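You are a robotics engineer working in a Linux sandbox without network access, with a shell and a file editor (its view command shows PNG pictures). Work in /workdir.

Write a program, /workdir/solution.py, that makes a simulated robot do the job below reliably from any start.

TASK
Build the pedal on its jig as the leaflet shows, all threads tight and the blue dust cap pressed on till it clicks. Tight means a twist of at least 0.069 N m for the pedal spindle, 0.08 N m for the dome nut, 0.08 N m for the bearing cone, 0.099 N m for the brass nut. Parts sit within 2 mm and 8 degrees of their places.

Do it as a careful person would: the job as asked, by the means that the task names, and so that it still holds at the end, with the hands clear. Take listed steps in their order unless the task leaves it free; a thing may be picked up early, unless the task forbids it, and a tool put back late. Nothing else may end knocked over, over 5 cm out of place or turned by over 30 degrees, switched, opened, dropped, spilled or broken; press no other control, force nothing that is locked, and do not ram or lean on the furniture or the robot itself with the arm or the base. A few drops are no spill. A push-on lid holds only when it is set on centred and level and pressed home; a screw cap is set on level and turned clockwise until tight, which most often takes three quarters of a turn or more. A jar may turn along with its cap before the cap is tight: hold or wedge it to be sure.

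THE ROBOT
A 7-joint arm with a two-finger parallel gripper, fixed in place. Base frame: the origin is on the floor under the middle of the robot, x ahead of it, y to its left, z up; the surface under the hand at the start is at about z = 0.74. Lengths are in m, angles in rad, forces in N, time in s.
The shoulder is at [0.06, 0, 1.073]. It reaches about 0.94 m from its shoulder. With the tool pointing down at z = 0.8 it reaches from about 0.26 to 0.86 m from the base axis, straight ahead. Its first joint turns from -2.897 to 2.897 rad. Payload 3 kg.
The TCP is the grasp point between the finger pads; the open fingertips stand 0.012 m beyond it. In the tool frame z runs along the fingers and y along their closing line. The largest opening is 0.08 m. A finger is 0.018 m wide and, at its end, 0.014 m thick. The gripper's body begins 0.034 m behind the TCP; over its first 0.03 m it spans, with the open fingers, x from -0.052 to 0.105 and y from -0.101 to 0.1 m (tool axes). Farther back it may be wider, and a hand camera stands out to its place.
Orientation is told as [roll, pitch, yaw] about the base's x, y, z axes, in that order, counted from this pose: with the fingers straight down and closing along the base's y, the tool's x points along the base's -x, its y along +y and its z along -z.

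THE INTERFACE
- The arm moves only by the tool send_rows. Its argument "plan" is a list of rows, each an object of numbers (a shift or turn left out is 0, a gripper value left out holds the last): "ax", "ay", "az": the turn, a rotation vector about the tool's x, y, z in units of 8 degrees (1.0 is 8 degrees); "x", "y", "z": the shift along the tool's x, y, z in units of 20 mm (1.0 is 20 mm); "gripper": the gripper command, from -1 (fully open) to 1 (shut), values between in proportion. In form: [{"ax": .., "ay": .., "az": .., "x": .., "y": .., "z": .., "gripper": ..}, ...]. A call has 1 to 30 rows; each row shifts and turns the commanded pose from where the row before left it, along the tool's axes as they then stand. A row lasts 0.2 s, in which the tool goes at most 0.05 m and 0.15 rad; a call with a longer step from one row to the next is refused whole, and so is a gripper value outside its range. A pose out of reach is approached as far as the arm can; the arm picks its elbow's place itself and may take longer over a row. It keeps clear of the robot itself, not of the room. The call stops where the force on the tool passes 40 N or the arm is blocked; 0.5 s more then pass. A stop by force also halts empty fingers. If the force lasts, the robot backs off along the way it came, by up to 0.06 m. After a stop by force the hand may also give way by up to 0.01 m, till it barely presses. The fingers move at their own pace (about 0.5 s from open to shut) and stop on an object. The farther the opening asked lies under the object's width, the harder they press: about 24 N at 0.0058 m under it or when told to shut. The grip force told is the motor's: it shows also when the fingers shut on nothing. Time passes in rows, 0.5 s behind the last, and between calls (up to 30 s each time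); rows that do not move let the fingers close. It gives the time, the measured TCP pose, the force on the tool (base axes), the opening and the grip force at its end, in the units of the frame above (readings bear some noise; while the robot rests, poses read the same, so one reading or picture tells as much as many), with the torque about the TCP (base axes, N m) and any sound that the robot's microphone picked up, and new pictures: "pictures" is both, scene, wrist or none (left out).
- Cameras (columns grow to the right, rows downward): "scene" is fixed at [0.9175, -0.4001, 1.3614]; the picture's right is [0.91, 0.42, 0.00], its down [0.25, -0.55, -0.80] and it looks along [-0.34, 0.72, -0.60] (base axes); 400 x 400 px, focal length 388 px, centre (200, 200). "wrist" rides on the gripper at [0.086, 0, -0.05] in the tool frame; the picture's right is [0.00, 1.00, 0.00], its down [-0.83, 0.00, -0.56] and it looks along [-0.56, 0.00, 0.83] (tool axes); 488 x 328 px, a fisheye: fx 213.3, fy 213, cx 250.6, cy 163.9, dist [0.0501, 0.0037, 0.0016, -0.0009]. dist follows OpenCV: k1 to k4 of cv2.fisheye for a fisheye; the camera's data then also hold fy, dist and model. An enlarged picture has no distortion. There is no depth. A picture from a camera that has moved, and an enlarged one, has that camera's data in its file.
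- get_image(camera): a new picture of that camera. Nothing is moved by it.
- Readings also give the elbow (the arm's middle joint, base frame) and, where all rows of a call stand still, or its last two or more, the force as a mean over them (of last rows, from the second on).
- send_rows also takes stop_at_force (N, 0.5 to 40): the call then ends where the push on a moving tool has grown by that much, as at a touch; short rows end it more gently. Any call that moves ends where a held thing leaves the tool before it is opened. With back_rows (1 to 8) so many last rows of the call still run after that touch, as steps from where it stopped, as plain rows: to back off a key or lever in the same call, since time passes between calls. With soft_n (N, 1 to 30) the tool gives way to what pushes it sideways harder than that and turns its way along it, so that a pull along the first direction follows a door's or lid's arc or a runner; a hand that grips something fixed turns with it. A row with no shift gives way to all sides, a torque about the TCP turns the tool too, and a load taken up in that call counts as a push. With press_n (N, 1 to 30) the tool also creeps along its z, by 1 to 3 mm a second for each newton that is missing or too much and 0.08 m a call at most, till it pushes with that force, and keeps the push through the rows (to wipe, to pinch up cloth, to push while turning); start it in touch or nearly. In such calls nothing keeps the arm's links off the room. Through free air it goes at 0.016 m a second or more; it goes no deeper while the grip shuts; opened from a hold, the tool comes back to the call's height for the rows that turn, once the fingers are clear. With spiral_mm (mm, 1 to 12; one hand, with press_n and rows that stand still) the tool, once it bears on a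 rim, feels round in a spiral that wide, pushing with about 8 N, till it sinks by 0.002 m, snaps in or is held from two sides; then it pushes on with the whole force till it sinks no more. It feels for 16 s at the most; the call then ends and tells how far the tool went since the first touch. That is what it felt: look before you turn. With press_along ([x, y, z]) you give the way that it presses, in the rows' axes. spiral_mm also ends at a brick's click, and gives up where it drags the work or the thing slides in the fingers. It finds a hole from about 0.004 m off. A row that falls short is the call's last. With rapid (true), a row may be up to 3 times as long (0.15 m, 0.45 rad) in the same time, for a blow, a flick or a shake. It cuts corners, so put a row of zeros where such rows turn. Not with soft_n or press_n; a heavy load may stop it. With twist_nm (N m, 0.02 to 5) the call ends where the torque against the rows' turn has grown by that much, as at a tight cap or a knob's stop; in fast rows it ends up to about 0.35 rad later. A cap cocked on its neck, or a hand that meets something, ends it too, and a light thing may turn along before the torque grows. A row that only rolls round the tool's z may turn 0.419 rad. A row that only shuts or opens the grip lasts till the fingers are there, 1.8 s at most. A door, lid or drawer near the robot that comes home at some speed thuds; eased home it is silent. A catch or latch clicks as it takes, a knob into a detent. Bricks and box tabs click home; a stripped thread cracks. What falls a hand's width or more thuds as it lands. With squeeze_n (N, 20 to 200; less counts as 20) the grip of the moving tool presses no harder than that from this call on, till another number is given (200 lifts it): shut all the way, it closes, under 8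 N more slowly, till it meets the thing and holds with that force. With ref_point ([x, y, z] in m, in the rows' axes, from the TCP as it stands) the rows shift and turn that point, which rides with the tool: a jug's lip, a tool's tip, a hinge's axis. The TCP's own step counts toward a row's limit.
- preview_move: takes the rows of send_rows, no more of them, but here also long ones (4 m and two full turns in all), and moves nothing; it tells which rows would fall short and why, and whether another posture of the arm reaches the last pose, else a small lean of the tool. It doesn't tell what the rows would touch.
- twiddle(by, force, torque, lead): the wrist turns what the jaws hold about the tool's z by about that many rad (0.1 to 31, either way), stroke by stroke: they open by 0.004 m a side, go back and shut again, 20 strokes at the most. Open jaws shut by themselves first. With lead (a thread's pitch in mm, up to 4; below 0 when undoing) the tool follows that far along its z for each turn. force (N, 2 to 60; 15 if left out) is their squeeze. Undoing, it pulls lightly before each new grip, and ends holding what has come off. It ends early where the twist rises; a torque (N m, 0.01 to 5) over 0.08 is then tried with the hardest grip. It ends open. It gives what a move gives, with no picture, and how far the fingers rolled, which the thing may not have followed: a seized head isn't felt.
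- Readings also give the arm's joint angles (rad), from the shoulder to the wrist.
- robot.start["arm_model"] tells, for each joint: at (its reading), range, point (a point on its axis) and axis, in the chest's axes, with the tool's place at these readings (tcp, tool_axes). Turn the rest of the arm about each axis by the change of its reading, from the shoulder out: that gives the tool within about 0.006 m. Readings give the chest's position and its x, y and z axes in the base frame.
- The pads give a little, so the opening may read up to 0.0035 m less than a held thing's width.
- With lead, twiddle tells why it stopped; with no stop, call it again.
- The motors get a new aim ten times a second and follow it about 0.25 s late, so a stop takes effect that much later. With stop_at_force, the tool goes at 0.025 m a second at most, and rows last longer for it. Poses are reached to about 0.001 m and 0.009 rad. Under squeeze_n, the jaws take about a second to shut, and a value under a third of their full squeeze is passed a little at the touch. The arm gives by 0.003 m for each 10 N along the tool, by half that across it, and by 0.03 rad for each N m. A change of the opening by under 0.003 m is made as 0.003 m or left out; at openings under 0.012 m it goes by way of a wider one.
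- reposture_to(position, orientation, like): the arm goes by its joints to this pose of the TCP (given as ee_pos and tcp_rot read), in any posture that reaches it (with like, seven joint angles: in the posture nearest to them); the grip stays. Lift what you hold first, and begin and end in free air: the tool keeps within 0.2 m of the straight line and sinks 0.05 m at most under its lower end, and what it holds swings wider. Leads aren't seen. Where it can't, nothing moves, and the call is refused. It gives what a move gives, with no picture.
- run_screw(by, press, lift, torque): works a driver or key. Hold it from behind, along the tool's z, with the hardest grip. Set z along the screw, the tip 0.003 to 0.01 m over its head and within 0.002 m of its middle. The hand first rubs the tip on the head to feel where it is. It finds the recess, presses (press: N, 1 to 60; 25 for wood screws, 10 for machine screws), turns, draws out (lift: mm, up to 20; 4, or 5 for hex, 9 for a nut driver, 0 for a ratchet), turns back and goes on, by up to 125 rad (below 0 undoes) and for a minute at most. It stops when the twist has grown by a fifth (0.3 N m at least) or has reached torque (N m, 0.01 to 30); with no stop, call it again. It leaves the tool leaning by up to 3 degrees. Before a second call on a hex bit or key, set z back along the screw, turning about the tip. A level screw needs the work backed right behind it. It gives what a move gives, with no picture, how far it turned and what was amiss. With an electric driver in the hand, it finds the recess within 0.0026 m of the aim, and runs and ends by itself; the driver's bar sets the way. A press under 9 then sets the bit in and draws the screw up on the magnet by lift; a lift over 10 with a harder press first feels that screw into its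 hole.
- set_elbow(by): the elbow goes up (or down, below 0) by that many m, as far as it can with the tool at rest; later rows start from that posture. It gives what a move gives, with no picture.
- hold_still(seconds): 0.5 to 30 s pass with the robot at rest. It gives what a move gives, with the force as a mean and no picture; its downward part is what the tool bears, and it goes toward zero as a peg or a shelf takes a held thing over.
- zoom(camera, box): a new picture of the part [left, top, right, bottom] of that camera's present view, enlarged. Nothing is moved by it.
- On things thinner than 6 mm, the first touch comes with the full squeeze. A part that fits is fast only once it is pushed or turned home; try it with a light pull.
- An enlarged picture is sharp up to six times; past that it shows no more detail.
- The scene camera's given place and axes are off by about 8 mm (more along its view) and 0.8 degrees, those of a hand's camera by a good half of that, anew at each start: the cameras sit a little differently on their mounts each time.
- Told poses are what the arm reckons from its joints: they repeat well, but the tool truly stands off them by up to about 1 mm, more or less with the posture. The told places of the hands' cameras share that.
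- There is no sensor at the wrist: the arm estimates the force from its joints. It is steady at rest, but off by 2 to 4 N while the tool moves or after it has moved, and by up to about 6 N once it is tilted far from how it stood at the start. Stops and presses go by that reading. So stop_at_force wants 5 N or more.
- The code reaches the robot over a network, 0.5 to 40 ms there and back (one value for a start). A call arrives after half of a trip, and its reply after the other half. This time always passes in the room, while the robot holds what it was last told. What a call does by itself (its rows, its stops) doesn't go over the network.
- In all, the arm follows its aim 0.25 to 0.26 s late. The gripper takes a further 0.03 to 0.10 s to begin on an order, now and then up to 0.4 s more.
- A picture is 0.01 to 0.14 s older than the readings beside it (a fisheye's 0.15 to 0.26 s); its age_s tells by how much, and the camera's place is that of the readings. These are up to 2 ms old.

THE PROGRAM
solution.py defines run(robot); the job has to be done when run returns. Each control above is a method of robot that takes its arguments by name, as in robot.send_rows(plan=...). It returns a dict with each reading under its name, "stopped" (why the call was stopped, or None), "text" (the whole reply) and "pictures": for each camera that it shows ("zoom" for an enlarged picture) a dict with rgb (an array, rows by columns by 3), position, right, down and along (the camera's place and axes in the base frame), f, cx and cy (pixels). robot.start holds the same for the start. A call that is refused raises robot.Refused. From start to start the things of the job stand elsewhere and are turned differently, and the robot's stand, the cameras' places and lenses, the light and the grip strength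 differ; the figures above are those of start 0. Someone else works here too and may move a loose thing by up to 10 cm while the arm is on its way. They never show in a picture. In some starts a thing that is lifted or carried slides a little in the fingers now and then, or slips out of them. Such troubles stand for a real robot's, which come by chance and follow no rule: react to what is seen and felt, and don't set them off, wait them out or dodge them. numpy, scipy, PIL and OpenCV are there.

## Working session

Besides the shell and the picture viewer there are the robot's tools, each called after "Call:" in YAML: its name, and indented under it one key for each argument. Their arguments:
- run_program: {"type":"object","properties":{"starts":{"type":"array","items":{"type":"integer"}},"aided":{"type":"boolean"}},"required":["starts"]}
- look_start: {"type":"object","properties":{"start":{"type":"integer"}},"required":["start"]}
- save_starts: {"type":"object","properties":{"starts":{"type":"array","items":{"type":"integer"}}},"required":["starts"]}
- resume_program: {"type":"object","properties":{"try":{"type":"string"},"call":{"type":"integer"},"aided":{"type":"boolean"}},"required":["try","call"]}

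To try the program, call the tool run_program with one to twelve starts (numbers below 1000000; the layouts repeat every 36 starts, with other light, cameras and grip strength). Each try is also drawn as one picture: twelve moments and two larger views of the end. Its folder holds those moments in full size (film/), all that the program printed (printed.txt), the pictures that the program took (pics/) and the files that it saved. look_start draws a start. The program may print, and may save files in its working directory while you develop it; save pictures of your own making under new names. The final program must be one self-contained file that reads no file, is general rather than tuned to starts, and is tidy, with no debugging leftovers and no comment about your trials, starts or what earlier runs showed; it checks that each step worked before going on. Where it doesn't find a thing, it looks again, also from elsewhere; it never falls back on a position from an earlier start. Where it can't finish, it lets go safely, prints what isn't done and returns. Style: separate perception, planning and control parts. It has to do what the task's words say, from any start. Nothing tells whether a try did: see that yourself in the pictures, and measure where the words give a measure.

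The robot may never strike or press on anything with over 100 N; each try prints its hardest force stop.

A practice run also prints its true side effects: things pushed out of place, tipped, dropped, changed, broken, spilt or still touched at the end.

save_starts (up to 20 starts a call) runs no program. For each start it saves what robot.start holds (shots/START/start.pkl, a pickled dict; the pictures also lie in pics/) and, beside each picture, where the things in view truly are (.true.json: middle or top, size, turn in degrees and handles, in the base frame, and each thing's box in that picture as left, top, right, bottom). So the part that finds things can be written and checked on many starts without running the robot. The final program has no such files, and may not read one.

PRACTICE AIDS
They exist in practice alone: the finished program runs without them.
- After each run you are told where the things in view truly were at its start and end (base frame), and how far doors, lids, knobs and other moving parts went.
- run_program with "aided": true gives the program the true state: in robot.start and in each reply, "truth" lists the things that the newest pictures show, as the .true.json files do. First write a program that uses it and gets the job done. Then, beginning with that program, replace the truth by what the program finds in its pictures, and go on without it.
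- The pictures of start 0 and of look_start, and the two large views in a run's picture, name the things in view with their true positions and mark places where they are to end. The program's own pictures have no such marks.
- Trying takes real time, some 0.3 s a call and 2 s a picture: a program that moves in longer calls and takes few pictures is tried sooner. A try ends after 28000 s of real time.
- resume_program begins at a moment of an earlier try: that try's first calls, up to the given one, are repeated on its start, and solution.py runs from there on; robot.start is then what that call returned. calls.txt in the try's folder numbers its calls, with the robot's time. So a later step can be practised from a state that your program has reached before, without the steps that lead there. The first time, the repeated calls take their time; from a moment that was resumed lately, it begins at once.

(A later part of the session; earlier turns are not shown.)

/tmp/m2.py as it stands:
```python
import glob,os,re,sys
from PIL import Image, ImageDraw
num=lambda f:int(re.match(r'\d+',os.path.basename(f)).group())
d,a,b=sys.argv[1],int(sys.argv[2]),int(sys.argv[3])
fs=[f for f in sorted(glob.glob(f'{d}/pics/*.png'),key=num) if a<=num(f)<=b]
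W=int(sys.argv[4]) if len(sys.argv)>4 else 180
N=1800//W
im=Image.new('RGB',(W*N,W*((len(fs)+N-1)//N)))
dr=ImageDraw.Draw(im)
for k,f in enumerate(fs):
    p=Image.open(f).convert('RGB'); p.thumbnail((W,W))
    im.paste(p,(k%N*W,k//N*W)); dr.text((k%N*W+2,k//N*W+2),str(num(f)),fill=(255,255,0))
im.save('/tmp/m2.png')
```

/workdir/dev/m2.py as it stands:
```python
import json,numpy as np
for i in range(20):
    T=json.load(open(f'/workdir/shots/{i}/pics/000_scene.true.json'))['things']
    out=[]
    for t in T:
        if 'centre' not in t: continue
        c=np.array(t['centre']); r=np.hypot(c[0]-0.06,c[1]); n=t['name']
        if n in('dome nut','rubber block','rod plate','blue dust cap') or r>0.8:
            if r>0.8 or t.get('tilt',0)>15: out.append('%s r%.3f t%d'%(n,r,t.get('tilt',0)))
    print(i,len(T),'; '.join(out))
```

```bash
cd /workdir && cat src/40_kin.py src/42_space.py; ls dev; cat dev/mk.sh
```

```text
# ----------------------------------------------------------------------------------------------
# Planning
# ----------------------------------------------------------------------------------------------

DOWN = np.diag([-1.0, 1.0, -1.0])


def tool_axes(yaw, lean=0.0):
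    """The tool's axes with the camera facing `yaw` and the fingers leaning that way by `lean`."""
    return rot(yaw * Z) @ rot(-lean * Y) @ DOWN


def facing(tool):
    """The heading in which the hand's camera looks."""
    return heading(np.cross(tool.R[:, 1], Z))


class Kinematics:
    def __init__(self, start):
        model = start['arm_model']
        chest = Pose(start['chest position'], np.array(start['chest axes'], float).T)
        self.zero = np.array(model['at'], float)
        self.low, self.high = (np.array(model['range'], float) + [0.06, -0.06]).T
        self.low[3] = max(self.low[3], 0.56)
        self.points = chest(np.array(model['point'], float))
        self.directions = unit(np.array(model['axis'], float)) @ chest.R.T
        self.tool = chest @ Pose(model['tcp'], Rotation.from_matrix(np.array(model['tool_axes']).T).as_matrix())
        self.shoulder = self.points[0]

    def chain(self, joints):
        """Point and direction of each joint's axis, and the tool's pose."""
        R, p = np.eye(3), np.zeros(3)
        points, axes = np.empty((7, 3)), np.empty((7, 3))
        for i, angle in enumerate(joints - self.zero):
            points[i], axes[i] = R @ self.points[i] + p, R @ self.directions[i]
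            R = R @ rot(self.directions[i] * angle)
            p = points[i] - R @ self.points[i]
        return points, axes, Pose(p, R) @ self.tool

    def axes(self, joints):
        return self.chain(joints)[:2]

    def limbs(self, joints):
        """Ends and radii of rods that fill the forearm, the bar along its side and the wrist."""
        points, axes, tool = self.chain(joints)
        wrist, back, side = points[5], -axes[4], axes[5]
        return ((wrist + 0.384 * back, wrist + 0.2 * back, 0.068), (wrist + 0.2 * back, wrist, 0.058),
                (wrist + 0.22 * back + 0.025 * side, wrist + 0.085 * side, 0.06),
                (wrist - 0.01 * side, wrist + 0.085 * side, 0.06), (wrist, tool([0, 0, -0.207]), 0.06))

    def solve(self, target, seed, tidy=0.0, rounds=40):
        """Joint angles near the seed that reach the target, or None. `tidy` pulls the elbow upright."""
        q = np.array(seed, float)
        low, high = np.minimum(self.low, q), np.maximum(self.high, q)
        for i in range(rounds):
            points, axes, tool = self.chain(q)
            error = np.r_[target.p - tool.p, 0.3 * cv2.Rodrigues(target.R @ tool.R.T)[0].ravel()]
            pull = np.zeros(7)
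            pull[2] = -tidy * q[2] if i < 10 else 0
            if error @ error < 1e-8 and abs(pull[2]) < 0.01:
                return q
            J = np.vstack([np.cross(axes, tool.p - points).T, 0.3 * axes.T])
            for _ in range(3):
                inverse = J.T @ np.linalg.inv(J @ J.T + 1e-4 * np.eye(6))
                step = inverse @ (error - J @ pull) + pull
                stuck = ((q <= low) & (step < 0)) | ((q >= high) & (step > 0))
                if not stuck.any():
                    break
                J[:, stuck], pull[stuck] = 0, 0
            q = np.clip(q + step * min(1, 0.5 / max(np.abs(step).max(), 1e-9)), low, high)
        return None

    def within_reach(self, target):
        """A quick test that is a little too generous."""
        flange = target.p - 0.207 * target.R[:, 2] - self.shoulder
        axial = flange @ target.R[:, 2]
        return math.hypot(axial, math.sqrt(max(flange @ flange - axial ** 2, 0)) - 0.088) < 0.7185

    def posture(self, target):
        """An elbow-up posture for the target, or None."""
        if not self.within_reach(target):
            return None
        wrist = target.p - 0.207 * target.R[:, 2] - self.shoulder
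        bearing, span = heading(wrist), np.clip(np.hypot(*wrist[:2]), 0.35, 0.8)
        lift, bend = (np.interp(span, [0.4, 0.6, 0.8], angles) for angles in ([0.1, 0.55, 1.2], [2.5, 1.9, 0.7]))
        roll = wrap(bearing - facing(target) + 0.785) - 0.785
        for swing in (0.0, 0.8, -0.8):
            seed = np.clip([bearing - swing, lift, swing, bend, 0, math.pi - lift - bend, roll], self.low, self.high)
            q = self.solve(target, seed, 0.5 if swing == 0 else 0.0)
            if q is not None:
                return q
        return None

    def raised(self, joints):
        """Postures with the hand upright, high up and rolled alike: at the same bearing and at the first one."""
        places = self.chain(joints)[0][5], self.tool.p
        return [np.array([heading(place - self.shoulder), 0, 0, 1.8, 0, math.pi - 1.8, joints[6]]) for place in places]

    def follow(self, joints, poses):
        """The postures in which the arm passes through the poses, or None if it cannot."""
        postures = []
        for pose in poses:
            q = self.solve(pose, joints, rounds=12)
            if q is None or np.abs(q - joints).max() > 0.7:
                return None
            postures.append(q)
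            joints = q
        return postures


REARMOST = -0.55    # the second joint's angle beyond which the elbow is behind the robot's stand


def strain(joints):
    """The cost of a posture that leans back, is fully stretched, tightly folded, rolled far or locked in the wrist."""
    excess = np.maximum(np.abs(joints[[1, 3, 4, 6]] - [1.0, 1.8, 0, -0.785]) - [1.3, 0.95, 1.6, 2.6], 0).sum()
    return 3 * (excess + abs(math.sin(joints[4])) * max(0, 1 - abs(joints[5]) / 0.35))


def slowly(poses):
    """Poses a short step apart that lead from the first of the given ones through the others."""
    return [pose for a, b in zip(poses, poses[1:]) for pose in between(a, b, 0.01, 0.13)]


def descent(top, goal):
    """Poses that lead down to the goal, slowly over the last stretch."""
    near = goal.toward(top, min(1, 0.05 / max(top.gap(goal)[0], MM)))
    return between(top, near, 0.03, 0.13) + slowly([near, goal])


class Space:
    """The bench as an obstacle to the hand, the arm and what the hand holds."""

    def __init__(self, world, kinematics, bodies):
        self.world, self.kinematics = world, kinematics
        self.bodies = bodies
        self.ceiling = world.level + 0.45
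        cloud = np.vstack([np.zeros((0, 3))] + [pose(shape.skin) for shape, pose in bodies])
        cloud[np.abs(cloud[:, 2] - world.level - DECK) < MM, 2] -= 1.5 * MM    # the floor has a margin of its own
        self.cloud = cloud[np.argsort(cloud[:, 2])]
        self.heights = self.cloud[:, 2].copy()

    def touches(self, shape, pose, margin, floor_margin=None):
        corners = pose(shape.hull)
        low, high = corners.min(0) - margin, corners.max(0) + margin
        if low[2] < self.world.level + 0.015:
            if (corners[:, 2] - self.world.floor(corners)).min() < (margin if floor_margin is None else floor_margin):
                return True
        near = self.cloud[slice(*np.searchsorted(self.heights, [low[2], high[2]]))]
        near = near[(near[:, 0] > low[0]) & (near[:, 0] < high[0])]
        near = (near[(near[:, 1] > low[1]) & (near[:, 1] < high[1])] - pose.p) @ pose.R
        near = near[((near > shape.low - margin) & (near < shape.high + margin)).all(1)]
        return len(near) > 0 and shape.distance(near).min() < margin

    def hand_fits(self, tool, opening, margin=MM):
        """Whether the fingers keep the margin, and the rest of the hand a little more."""
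        floor_margin = margin if margin > 4 * MM else min(0.55 * margin, 0.9 * MM)
        return not (any(self.touches(FINGERS[side], tool @ Pose(side * opening / 2 * Y), margin, floor_margin)
                        for side in FINGERS) or self.touches(HAND, tool, margin + 1.5 * MM))

    def arm_fits(self, joints, rearmost=REARMOST):
        """Whether the arm clears the things on the bench and the wall, and does not lean back too far."""
        if joints[1] < rearmost:
            return False
        for a, b, radius in self.kinematics.limbs(joints):
            if min(self.world.wall_distance(a), self.world.wall_distance(b)) < radius:
                return False
            lowest = min(a[2], b[2]) - radius
            near = self.cloud[np.searchsorted(self.heights, lowest):] - a
            share = np.clip(near @ (b - a) / ((b - a) @ (b - a)), 0, 1)
            if lowest < self.world.level or (np.linalg.norm(near - np.outer(share, b - a), axis=1) < radius).any():
                return False
        return True

    def posture(self, tool):
        """A posture that reaches the pose with the arm clear of everything, or None."""
        joints = self.kinematics.posture(tool)
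        return joints if joints is not None and self.arm_fits(joints) else None

    def passable(self, tool, openings, load, margin):
        """`load` is the shape and the hold of what the hand carries, or None. It gets room to slide down."""
        sags = (0, min(1.2 * margin, 0.014)) if load else ()
        return (all(self.hand_fits(tool, opening, margin) for opening in openings)
                and not any(self.touches(load[0], (tool @ load[1]).shifted(-sag * Z), 0.7 * margin) for sag in sags))

    def route(self, start, joints, goal, goal_joints, openings, load):
        """The poses that lead up, those that lead across as low as is safe, and those that lead down to the goal."""
        turn, change = wrap(facing(goal) - facing(start)), goal_joints - joints
        turn += 2 * math.pi * round((change[0] + change[2] - change[6] - turn) / (2 * math.pi))
        unturned = Pose(goal.p, rot(-turn * Z) @ goal.R)
        distance, angle = start.gap(unturned)
        sweep = np.linalg.norm((goal.p - start.p)[:2]) + 0.12 * (abs(turn) + angle)
        margin = np.clip(0.3 * sweep, MM, 12 * MM)

        def crossing(height, shares):
            rise = np.maximum(height - np.array([start.p[2], goal.p[2]]), 0)
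            return [start.toward(unturned, s).turned(s * turn * Z).shifted(rise @ [1 - s, s] * Z) for s in shares]

        for height in np.arange(min(start.p[2], goal.p[2]), max(goal.p[2], start.p[2], self.ceiling) + 0.01, 0.01):
            if all(self.passable(tool, openings, load, margin) for tool in crossing(height, steps(sweep, 0.015))):
                break
        across = crossing(height, steps(max(distance / 0.036, (abs(turn) + angle) / 0.135), 1))
        up = between(start, across[0], 0.03, 1) + across[:1] if height > start.p[2] else []
        return up, across[1:], across[-1:] + descent(across[-1], goal) if height > goal.p[2] else []

    def ladder(self, pose, joints, openings, load):
        """Poses that lead up from one, each with its posture. They go aside where the joints are at their limits."""
        def rung(goal):
            postures = self.kinematics.follow(joints, [goal])
            return postures and (self.arm_fits(postures[0]) or not self.arm_fits(joints)) and (goal, postures[0])

        def easing():
            asides = [pose.shifted(0.015 * along(angle * DEG)) for angle in range(0, 360, 30)]
            asides += [pose.turned(0.08 * axis) for axis in (X, -X, Y, -Y, Z, -Z)]
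            for aside, posture in sorted(filter(None, map(rung, asides)), key=lambda found: strain(found[1])):
                clear = (self.passable(pose.toward(aside, share), openings, load, 3 * MM) for share in (0.5, 1))
                if strain(posture) < strain(joints) - 0.002 and all(clear):
                    return aside, posture
            return None

        yield pose, joints
        while pose.p[2] < self.ceiling and (onward := rung(pose.shifted(0.02 * Z)) or easing()):
            pose, joints = onward
            yield onward

    def free(self, a, b, openings, load):
        """Whether the joints can turn evenly from one posture to another with room to spare."""
        postures = (a + share * (b - a) for share in steps(np.abs(b - a).max(), 0.06))
        return all(self.passable(self.kinematics.chain(posture)[2].shifted(-0.02 * Z), openings, load, 0.025)
                   and self.arm_fits(posture, -math.inf) for posture in postures)

    def exit(self, rungs, openings, load):
        """The number of a ladder's first rung from which the arm can be raised freely, and to what posture; or None."""
        return next(((i, raised) for i, (_, joints) in enumerate(rungs) for raised in self.kinematics.raised(joints)
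                     if self.free(joints, raised, openings, load)), None)

    def traps(self, pose, joints):
        """Whether a posture is so strained that the arm could not be raised from it."""
        return strain(joints) > 0 and self.exit(self.ladder(pose, joints, [0.04], None), [0.04], None) is None

    def swing(self, start, joints, goal, goal_joints, openings, load):
        """Poses that lead up, postures through which the joints then turn freely, and poses that lead down; or None."""
        def way(i, j, *postures):
            return [pose for pose, _ in up[:i + 1]], [*postures, down[j][1]], [pose for pose, _ in down[j::-1]]

        up, down = (list(self.ladder(*end, openings, load)) for end in ((start, joints), (goal, goal_joints)))
        for height in np.arange(max(start.p[2], goal.p[2]), max(start.p[2], goal.p[2], self.ceiling) + 0.02, 0.02):
            i, j = (np.argmin([abs(pose.p[2] - height) for pose, _ in rungs]) for rungs in (up, down))
            if self.free(up[i][1], down[j][1], openings, load):
                return way(i, j)
        exits = [self.exit(rungs, openings, load) for rungs in (up, down)]
        if None in exits:
            return None
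        (i, first), (j, second) = exits
        return way(i, j, first, second) if self.free(first, second, openings, load) else None
__pycache__
a1.py
base.py
c.py
c1.py
c2.py
c3.py
c4.py
cal17.pkl
cal53.pkl
d1.py
d10.py
d11.py
d2.py
d3.py
d4.py
d5.py
d6.py
d7.py
d8.py
d9.py
dimfit.py
e.py
e1.py
e2.py
e3.py
e4.py
e5.py
e6.py
e7.py
e8.py
ed.py
fit1.py
fit10.py
fit2.py
fit3.py
fit4.py
fit5.py
fit6.py
fit7.py
fit8.py
fit9.py
h1.py
h10.py
h11.py
h2.py
h3.py
h4.py
h5.py
h9.py
l.sh
lg.sh
lib.py
m1.py
m2.py
m3.py
mk.sh
mont.py
p.py
p1.py
p2.py
p_jig.pkl
p_jig2.pkl
q1.py
q10.py
q11.py
q12.py
q13.py
q14.py
q15.py
q16.py
q17.py
q18.py
q2.py
q20.py
q21.py
q3.py
q4.py
q5.py
q6.py
q7.py
q8.py
q9.py
r1.py
r2.py
r3.py
r4.py
r5.py
reg.py
regcmp.py
s1.py
s2.py
s3.py
s4.py
s5.py
s6.py
show.py
sol053.py
solution_058.py
src053
st.py
t1.py
t2.py
t20.py
t21.py
t3.py
t30.txt
t31.txt
t4.py
t40.txt
t41.txt
t5.py
t6.py
t7.py
t_reach.py
tr.py
trace.py
v1.py
v17.py
views17.pkl
w1.py
w2.py
w3.py
x.py
y1.py
#!/bin/bash
# usage: mk.sh 'python line' -> dev solution.py (src + tracing)
cd /workdir
( cat src/*.py; echo; echo "import os,pickle,time,json"; echo "np.set_printoptions(precision=3,suppress=True,linewidth=200)"; sed -n '4,6p' dev/x.py; echo 'N=[0]; T0=time.time(); cv2.setNumThreads(1)'; cat dev/trace.py; echo "$1" ) > solution.py
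python3 -m py_compile solution.py && python3 -m pyflakes solution.py 2>/dev/null | head
```

```bash
cd /workdir; cat dev/trace.py; cat dev/lg.sh; cat dev/st.py | head -40
```

```text
# dev tracing by monkeypatch: log.txt, overlays o*.jpg, cases.pkl, state snapshots
def jf(w,p): 
    if p is None: return 'None'
    q=w.jig.pose.inv()@p if w.jig.pose else p
    return '(%.1f %.1f %.1f y%.1f t%.1f)'%(*(q.p*1e3),q.yaw/DEG,q.tilt/DEG)
ST={'calls':0,'t':0,'b':None}
def tlog(*a): log('%4d %3d'%(ST['t'],ST['calls']),*a)
def jpg(ims,tag):
    N[0]+=1; ims=[cv2.resize(i,(int(400*i.shape[1]/i.shape[0]),400),interpolation=cv2.INTER_AREA) for i in ims]
    cv2.imwrite('o%03d_%s.jpg'%(N[0],tag.replace(' ','_')),np.hstack(ims)[...,::-1],[1,85]); return N[0]
def ov(view,shape,pose,others=()):
    im=view.rgb.copy(); P,_=visible_contour(view,shape,pose,others)
    for u,v in view.project(pose(P)): cv2.circle(im,(int(round((u-.5)*16)),int(round((v-.5)*16))),10,(0,255,0),-1,cv2.LINE_AA,4)
    return im
def pk(x):
    if isinstance(x,Pose): return ('P',x.p,x.R)
    if isinstance(x,View): return ('V',{k:pk(v) for k,v in x.__dict__.items() if k not in('tone','colours','busy','hand','rgb')},cv2.imencode('.jpg',x.rgb,[1,97])[1])
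    if isinstance(x,list): return [pk(v) for v in x]
    return x
def wstate(w): return dict(level=w.level,table=w.table,poses=[pk(t.pose) for t in [w.jig,w.leaflet]+w.boards+w.parts],built=[w.parts.index(p) for p in w.built],cal=ST['b'].arm.calibration.values,mount=pk(ST['b'].arm.calibration.mount))
def case(kind,n,**kw):
    with open('cases.pkl','ab') as f: pickle.dump(dict(kind=kind,n=n,world=wstate(ST['b'].world),**{k:pk(v) for k,v in kw.items()}),f)
def wrapf(owner,name):
    def deco(f):
        old=owner[name] if isinstance(owner,dict) else getattr(owner,name)
        new=lambda *a,**k:f(old,*a,**k)
        if isinstance(owner,dict): owner[name]=new
        else: setattr(owner,name,new)
    return deco
G=globals()
STD=('time','ee_pos','tcp_rot','contact_force','ft_torque','opening','gripper_force','joint angles','elbow','chest position','chest axes',"joints allow a turn about the tool's z of",'stops so far','mean force')
class Spy:
    def __init__(s,r): s.r=r; s.start=r.start; s.Refused=r.Refused
    def __getattr__(s,n):
        def f(**k):
            ST['calls']+=1
            try: r=getattr(s.r,n)(**k)
            except s.Refused as e: tlog('REFUSED',n,e); raise
            ST['t']=r.get('time',ST['t'])
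            if n in('send_rows','twiddle','reposture_to'):
                x=[l[:110] for l in r['text'].split('\n') if l.split(':')[0] not in STD and l and not l.startswith('mean force') and (not l.startswith('rows') or 'short' in l)]; ST['F']=r['contact_force']
                if r['stopped'] or n=='twiddle' or any('heard' in l or 'short' in l for l in x): tlog('  *',n,'z%.1f'%((r['ee_pos'][2]-0.74)*1e3),'F',r['contact_force'],'o%.1f'%(r['opening']*1e3),' | '.join(x).replace('the force on the tool changed by as much as was asked; the commanded pose now lies on the ro','TOUCH')[:200])
            return r
        return f
@wrapf(Trouble,'__init__')
def _(old,s,*a): old(s,*a); tlog('TROUBLE',*a,'o%.1f F%.1f'%(ST['b'].arm.opening*1e3,ST['b'].arm.squeeze))
@wrapf(G,'examine')
def _(old,w,part,views,*a):
    p0=part.pose; t=time.process_time(); r=old(w,part,views,*a); n=jpg([ov(v,part.shape,r[1],w.bodies([part])) for v in views],'look_'+part.name)
    case('examine',n,part=w.parts.index(part),views=views,out=r[1])
    tlog(' look #%d'%n,part.name,'s%.2f'%r[0],'flat' if r[2] else 'FREE',jf(w,r[1]),'moved %.1f'%(np.linalg.norm(r[1](part.shape.centre)-part.centre)*1e3),'%.1fs'%(time.process_time()-t)); return r
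@wrapf(Scout,'confirm')
def _(old,s,part,views):
    p0=part.pose; oldp=G['polish']; got=[]
    G['polish']=lambda w,part,pose,views:got.append((views,oldp(w,part,pose,views))) or got[-1][1]
    try: return old(s,part,views)
    finally:
        G['polish']=oldp; w=s.world
        if got:
            vs,r=max(got,key=lambda g:g[1][0]); n=jpg([ov(vs[-1],part.shape,r[1],w.bodies([part]))],'conf_'+part.name); case('confirm',n,part=w.parts.index(part),views=vs,before=p0,out=r[1])
            tlog(' conf #%d'%n,'s%.2f'%r[0],'alone %.2f/%d'%likeness(part.kind,r[1],vs[-1:],w.bodies([part])),'flat' if r[2] else 'FREE',jf(w,r[1]),'d',np.round((r[1](part.shape.centre)-p0(part.shape.centre))*1e3,1))
@wrapf(G,'measure_hold')
def _(old,kind,grip,views,others):
    hold,contact=grip.hold,grip.contact; h=old(kind,grip,views,others); T=views[0].tool; w=ST['b'].world; n=jpg([ov(v,kind.shape,T@h,others) for v in views],'hold_'+ST['b'].hand.part.name)
    case('hold',n,part=w.parts.index(ST['b'].hand.part),step=len(w.built),views=views,hold=hold,contact=contact,width=grip.width,out=h)
    tlog(' hold #%d'%n,'s%.2f'%edge_support(kind.shape,T@h,views,others)[0],'d',np.round((h(contact)-hold(contact))*1e3,2),np.round(rotvec(h.R@hold.R.T)/DEG,1),'o%.1f'%(views[0].opening*1e3)); return h
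@wrapf(G,'measure_seat')
def _(old,w,step,views,others):
    R_=old(w,step,views,others); r=R_[1]; s=w.seat(step,step.entry); m=w.mate(step); p=r@s.inv()@m.pose
    n=jpg([ov(v,m.shape,p,others) for v in views],'seat_'+step.part) if ST['b'].hand.part else 0
    tlog(' seat #%d'%n,'s%.2f'%R_[0],jf(w,r),'was',jf(w,s)); return R_
@wrapf(G,'find_in_line')
def _(old,w,part,step,views,expected):
    t=time.process_time(); r=old(w,part,step,views,expected); n=jpg([ov(v,part.shape,r[1],w.bodies([part])) for v in views],'line_'+part.name)
    case('line',n,part=w.parts.index(part),step=len(w.built),views=views,expected=expected,out=r[1])
    tlog(' line #%d'%n,part.name,'s%.2f'%r[0],jf(w,r[1]),'exp %.1f'%expected,'%.1fs'%(time.process_time()-t)); return r
def pdesc(w,p):
    if p is None: return 'NONE'
    g=p.grip; f=lambda t:'f%d l%d'%(wrap(facing(t)-w.jig.pose.yaw)/DEG,np.sign(-t.R[2,0])*round(lean_of(t)/DEG))
    return 'c%.1f w%.0f pad%s pick %s o%.0f > %s z%.0f o%.0f'%(p.cost,g.width*1e3,np.round(g.hold(g.contact)[::2]*1e3).astype(int),f(p.pick.tool),p.pick.opening*1e3,f(p.place.tool),w.height(p.place.tool@g.hold),p.place.opening*1e3)
for _n in('fitting','transfer','sweep'):
    @wrapf(Planner,_n)
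    def _(old,s,part,*a,_n=_n,**k):
        t=time.process_time(); r=old(s,part,*a,**k)
        if s is ST['b'].planner: tlog(' plan',_n,part.name,pdesc(s.world,r),'%.1fs'%(time.process_time()-t))
        return r
@wrapf(Planner,'drag')
def _(old,s,part):
    t=time.process_time(); r=old(s,part); tlog(' plan drag',part.name,r and ('c%.1f'%r.cost,jf(s.world,r.tool),jf(s.world,r.onward[-1])),'%.1fs'%(time.process_time()-t)); return r
@wrapf(Planner,'awkward')
def _(old,s): r=old(s); tlog('awkward',[p.name for p in r]); return r
@wrapf(Arm,'align')
def _(old,s,T,pt,*a,**k):
    c=ST['calls']; r=old(s,T,pt,*a,**k); tlog(' align',ST['calls']-c,np.round((s.pose(pt)-T(pt))*1e3,1),'%.1fdeg'%(s.pose.gap(T)[1]/DEG)); return r
@wrapf(Hand,'take')
def _(old,s,part,grip,*a):
    old(s,part,grip,*a); tlog(' took o%.1f/%.1f F%.0f'%(s.arm.opening*1e3,grip.width*1e3,s.arm.squeeze),'off',np.round((s.grip.hold(grip.contact)-grip.hold(grip.contact))*1e3,1))
@wrapf(Hand,'lower')
def _(old,s,z,*a):
    r=old(s,z,*a)
    if r>1.2*MM: tlog(' lower short %.1f'%(r*1e3),ST['F'],np.round(s.arm.joints,2))
    return r
@wrapf(Hand,'release')
def _(old,s,o): tlog(' release',jf(s.world,s.arm.pose@s.grip.hold)); old(s,o)
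@wrapf(G,'find_parts')
def _(old,w,views,parts,*a):
    t=time.process_time(); parts=list(parts); old(w,views,parts,*a)
    ims=[]
    for v in views:
        im=v.rgb
        for th in w.known(): 
            v2=copy.copy(v); v2.rgb=im; im=ov(v2,th.shape,th.pose)
        ims.append(im)
    N[0]+=1; cv2.imwrite('o%03d_survey.jpg'%N[0],np.hstack([cv2.resize(i,(i.shape[1]*800//i.shape[0],800),interpolation=cv2.INTER_AREA) for i in ims])[...,::-1]); case('survey',N[0],views=views)
    tlog('survey #%d'%N[0],'%.1fs'%(time.process_time()-t),'; '.join('%s %s'%(p.name,jf(w,p.pose)) for p in parts if not w.on_peg(p)))
@wrapf(Calibration,'solve')
def _(old,s,jig,a,b): case('cal',0,jig=jig,views=a,fingers=b); r=old(s,jig,a,b); tlog('cal',len(a),'s%.2f'%edge_support(JIG.shape,r,a)[0],fmt(r),np.round(s.values*1e3,1)); return r
@wrapf(Builder,'perform')
def _(old,s,step):
    k=STEPS.index(step)
    if k>=LAST: raise SystemExit
    if not os.path.exists('s%d.pkl'%k): pickle.dump(dict(calls=ST['calls'],world=wstate(s.world),start={k:v for k,v in ST['start'].items() if k in('arm_model','pictures')}),open('s%d.pkl'%k,'wb'))
    tlog('== STEP',k,step.part,'real %d cpu %d'%(time.time()-T0,time.process_time())); return old(s,step)
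@wrapf(Builder,'square')
def _(old,s,step):
    g=s.arm.grip
    def grip(*a,**k): g(*a,**k); tlog(' square o%.1f'%(s.arm.opening*1e3),ST['F'],jf(s.world,s.arm.pose))
    s.arm.grip=grip
    def truth():
        if 'truth' not in ST['start']: return
        v=View(ST['start']['pictures']['scene']); out={}
        for z,h in ((0.05,9),(0.1,35)):
            c=v.project(s.world.jig.pose([0,0,z])); t=s.arm.robot.zoom(camera='scene',box=[float(x) for x in (*(c-h),*(c+h))])['truth']
            t=t['things'] if isinstance(t,dict) and 'things' in t else t
            for x in t: out[(x['name'],tuple(x['centre']))]=x['yaw']
        tlog('TRUTH','; '.join('%s %s'%(k[0],y) for k,y in sorted(out.items()) if any(n in k[0] for n in('spindle','plate','block','nut','cone'))))
    def safe():
        try: truth()
        except Exception as e: tlog('TRUTH failed',repr(e)[:200])
    if step is STEPS[5]: safe()
    try: old(s,step)
    finally: del s.arm.grip
    if step is STEPS[6]: safe()
@wrapf(Builder,'persist')
def _(old,s,*a):
    try: return old(s,*a)
    except (Trouble,s.refused): raise
    except Exception:
        import traceback; log(traceback.format_exc()); print('CRASH'); raise
@wrapf(Builder,'__init__')
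def _(old,s,r): ST['b']=s; old(s,r)
def unpk(x):
    if isinstance(x,tuple) and len(x)==3 and isinstance(x[0],str) and x[0]=='P': return Pose(x[1],x[2])
    if isinstance(x,tuple) and len(x)==3 and isinstance(x[0],str) and x[0]=='V':
        v=View.__new__(View); v.__dict__.update({k:unpk(y) for k,y in x[1].items()}); v.rgb=cv2.imdecode(x[2],1)
        back=v.pose.inv()@v.tool; v.hand=[(PALM,back)]+[(FINGERS[s],back@Pose(s*v.opening/2*Y)) for s in FINGERS]; return v
    if isinstance(x,list): return [unpk(y) for y in x]
    return x
def restore(w,d):
    w.level,w.table=d['level'],d['table']
    for t,p in zip([w.jig,w.leaflet]+w.boards+w.parts,d['poses']): t.pose=unpk(p)
    w.built=[w.parts[i] for i in d['built']]; return w
LAST=99; RESUME=None; DROPS={}
@wrapf(Hand,'travel')
def _(old,s,*a):
    todo=DROPS.get(int(os.getcwd().split('start')[-1]),[]); k=len(s.world.built)
    ST['drop']=bool(s.part and k in todo and s.part.name==STEPS[k].part)
    if ST['drop']: ST['n']=todo.pop(k)
    return old(s,*a)
@wrapf(Arm,'run')
def _(old,s,poses,openings=(),**k):
    if not (ST.get('drop') and len(poses)>3): return old(s,poses,openings,**k)
    ST['drop']=False; n=min(ST['n'],len(poses)-1)
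    old(s,(poses+poses[-1:]*3)[:n+3],[(n,min(s.opening+.012,.08))]); s.grip(0); tlog('INDUCED DROP',jf(ST['b'].world,s.pose))
    return 'the held thing left the tool'
@wrapf(G,'run')
def _(old,robot):
    if RESUME:
        d=pickle.load(open(RESUME,'rb')); ST['calls']=d['calls']
        for k,v in d['start'].items(): robot.start[k]=v
        def build(s):
            restore(s.world,d['world']); s.arm.calibration.values=d['world']['cal']; s.arm.calibration.mount=unpk(d['world'].get('mount',CAMERA_MOUNT)); s.arm._read(robot.start)
            for step in STEPS[len(s.world.built):]: s.persist(functools.partial(s.perform,step),8)
            for k in (5,6): s.persist(functools.partial(s.square,STEPS[k]),3)
        Builder.build=build
    ST['start']=robot.start
    try: old(Spy(robot))
    except SystemExit: pass
    except Exception:
        import traceback; log(traceback.format_exc()); print('CRASH')
    import resource; tlog('END real %d cpu %d rss %d'%(time.time()-T0,time.process_time(),resource.getrusage(0).ru_maxrss/1000))
#!/bin/bash
# lg.sh run from-pattern n
f=/workdir/runs/$1/log.txt; n=$(grep -n -m1 -- "$2" $f | cut -d: -f1); tail -n +${n:-1} $f | head -${3:-30} | cut -c1-${4:-150}
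import glob,re,sys,collections
# per step: attempts / insertion tries
for f in sorted(glob.glob('/workdir/runs/%s*/log.txt'%sys.argv[1])):
    k=-1; A=collections.Counter(); T=collections.Counter(); t0={}
    for l in open(f):
        m=re.search(r'== STEP (\d+)',l)
        if m: k=int(m[1]); A[k]+=1; t0.setdefault(k,l.split()[0])
        if re.search(r'seat #[1-9]',l): T[k]+=1
    print(f.split('/')[3][9:].rjust(4),'prep',t0.get(0,'-').rjust(4),' '.join(('%d'%T[k] if A[k]==1 else '%d/%d'%(T[k],A[k])).rjust(4) for k in sorted(A)))
```

```bash
cd /workdir && python3 /tmp/m2.py runs/058_start726 135 300 150; sed -n 120,260p runs/058_start726/calls.txt | awk '{printf "%s:%s:%s ", $1,$2,substr($4,1,1)}'
```

```text
120:162.7:z 121:162.8:z 122:162.9:z 123:179.0:s 124:180.0:h 125:180.1:z 126:189.1:s 127:193.8:r 128:196.8:s 129:197.8:h 130:197.8:z 131:198.8:s 132:199.8:h 133:201.9:s 134:202.8:s 135:203.7:s 136:210.1:s 137:211.1:h 138:211.2:z 139:217.7:s 140:218.7:h 141:218.7:z 142:219.7:s 143:220.7:h 144:222.7:s 145:223.6:s 146:224.5:s 147:229.7:s 148:230.7:h 149:230.8:z 150:236.8:s 151:242.0:r 152:243.7:s 153:244.8:h 154:244.8:z 155:246.6:s 156:251.4:r 157:254.3:s 158:255.3:h 159:255.4:z 160:256.4:s 161:257.5:h 162:259.3:s 163:260.3:s 164:261.0:s 165:266.9:s 166:268.0:h 167:268.0:z 168:274.3:s 169:275.4:h 170:275.4:z 171:276.3:s 172:277.4:h 173:278.1:s 174:279.1:h 175:281.0:s 176:281.9:s 177:282.9:s 178:288.1:s 179:289.2:h 180:289.2:z 181:295.4:s 182:300.6:r 183:302.4:s 184:303.4:h 185:303.4:z 186:305.5:s 187:310.3:r 188:313.2:s 189:314.2:h 190:314.3:z 191:315.4:s 192:316.4:h 193:318.5:s 194:319.4:s 195:320.7:s 196:325.7:s 197:326.8:h 198:326.8:z 199:333.4:s 200:334.4:h 201:334.5:z 202:335.4:s 203:336.4:h 204:337.2:s 205:338.2:h 206:338.9:s 207:340.9:s 208:341.8:s 209:342.6:s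 210:348.0:s 211:349.0:h 212:349.0:z 213:355.9:s 214:361.1:r 215:362.9:s 216:363.9:h 217:363.9:z 218:365.9:s 219:370.7:r 220:373.6:s 221:374.7:h 222:374.7:z 223:375.8:s 224:376.8:h 225:378.7:s 226:379.8:s 227:384.7:s 228:385.7:h 229:385.7:z 230:390.7:s 231:391.8:h 232:391.8:z 233:392.8:s 234:393.8:h 235:394.5:s 236:395.6:h 237:396.3:s 238:399.4:s 239:400.5:h 240:401.4:s 241:403.3:s 242:408.3:s 243:409.3:h 244:409.4:z 245:409.4:z 246:411.5:s 247:412.5:h 248:413.2:s 249:414.3:h 250:415.0:s 251:417.1:s 252:420.6:s 253:421.6:s 254:422.9:s 255:426.7:s 256:427.7:h 257:427.8:z 258:433.6:s 259:434.6:h 260:434.7:z 
```

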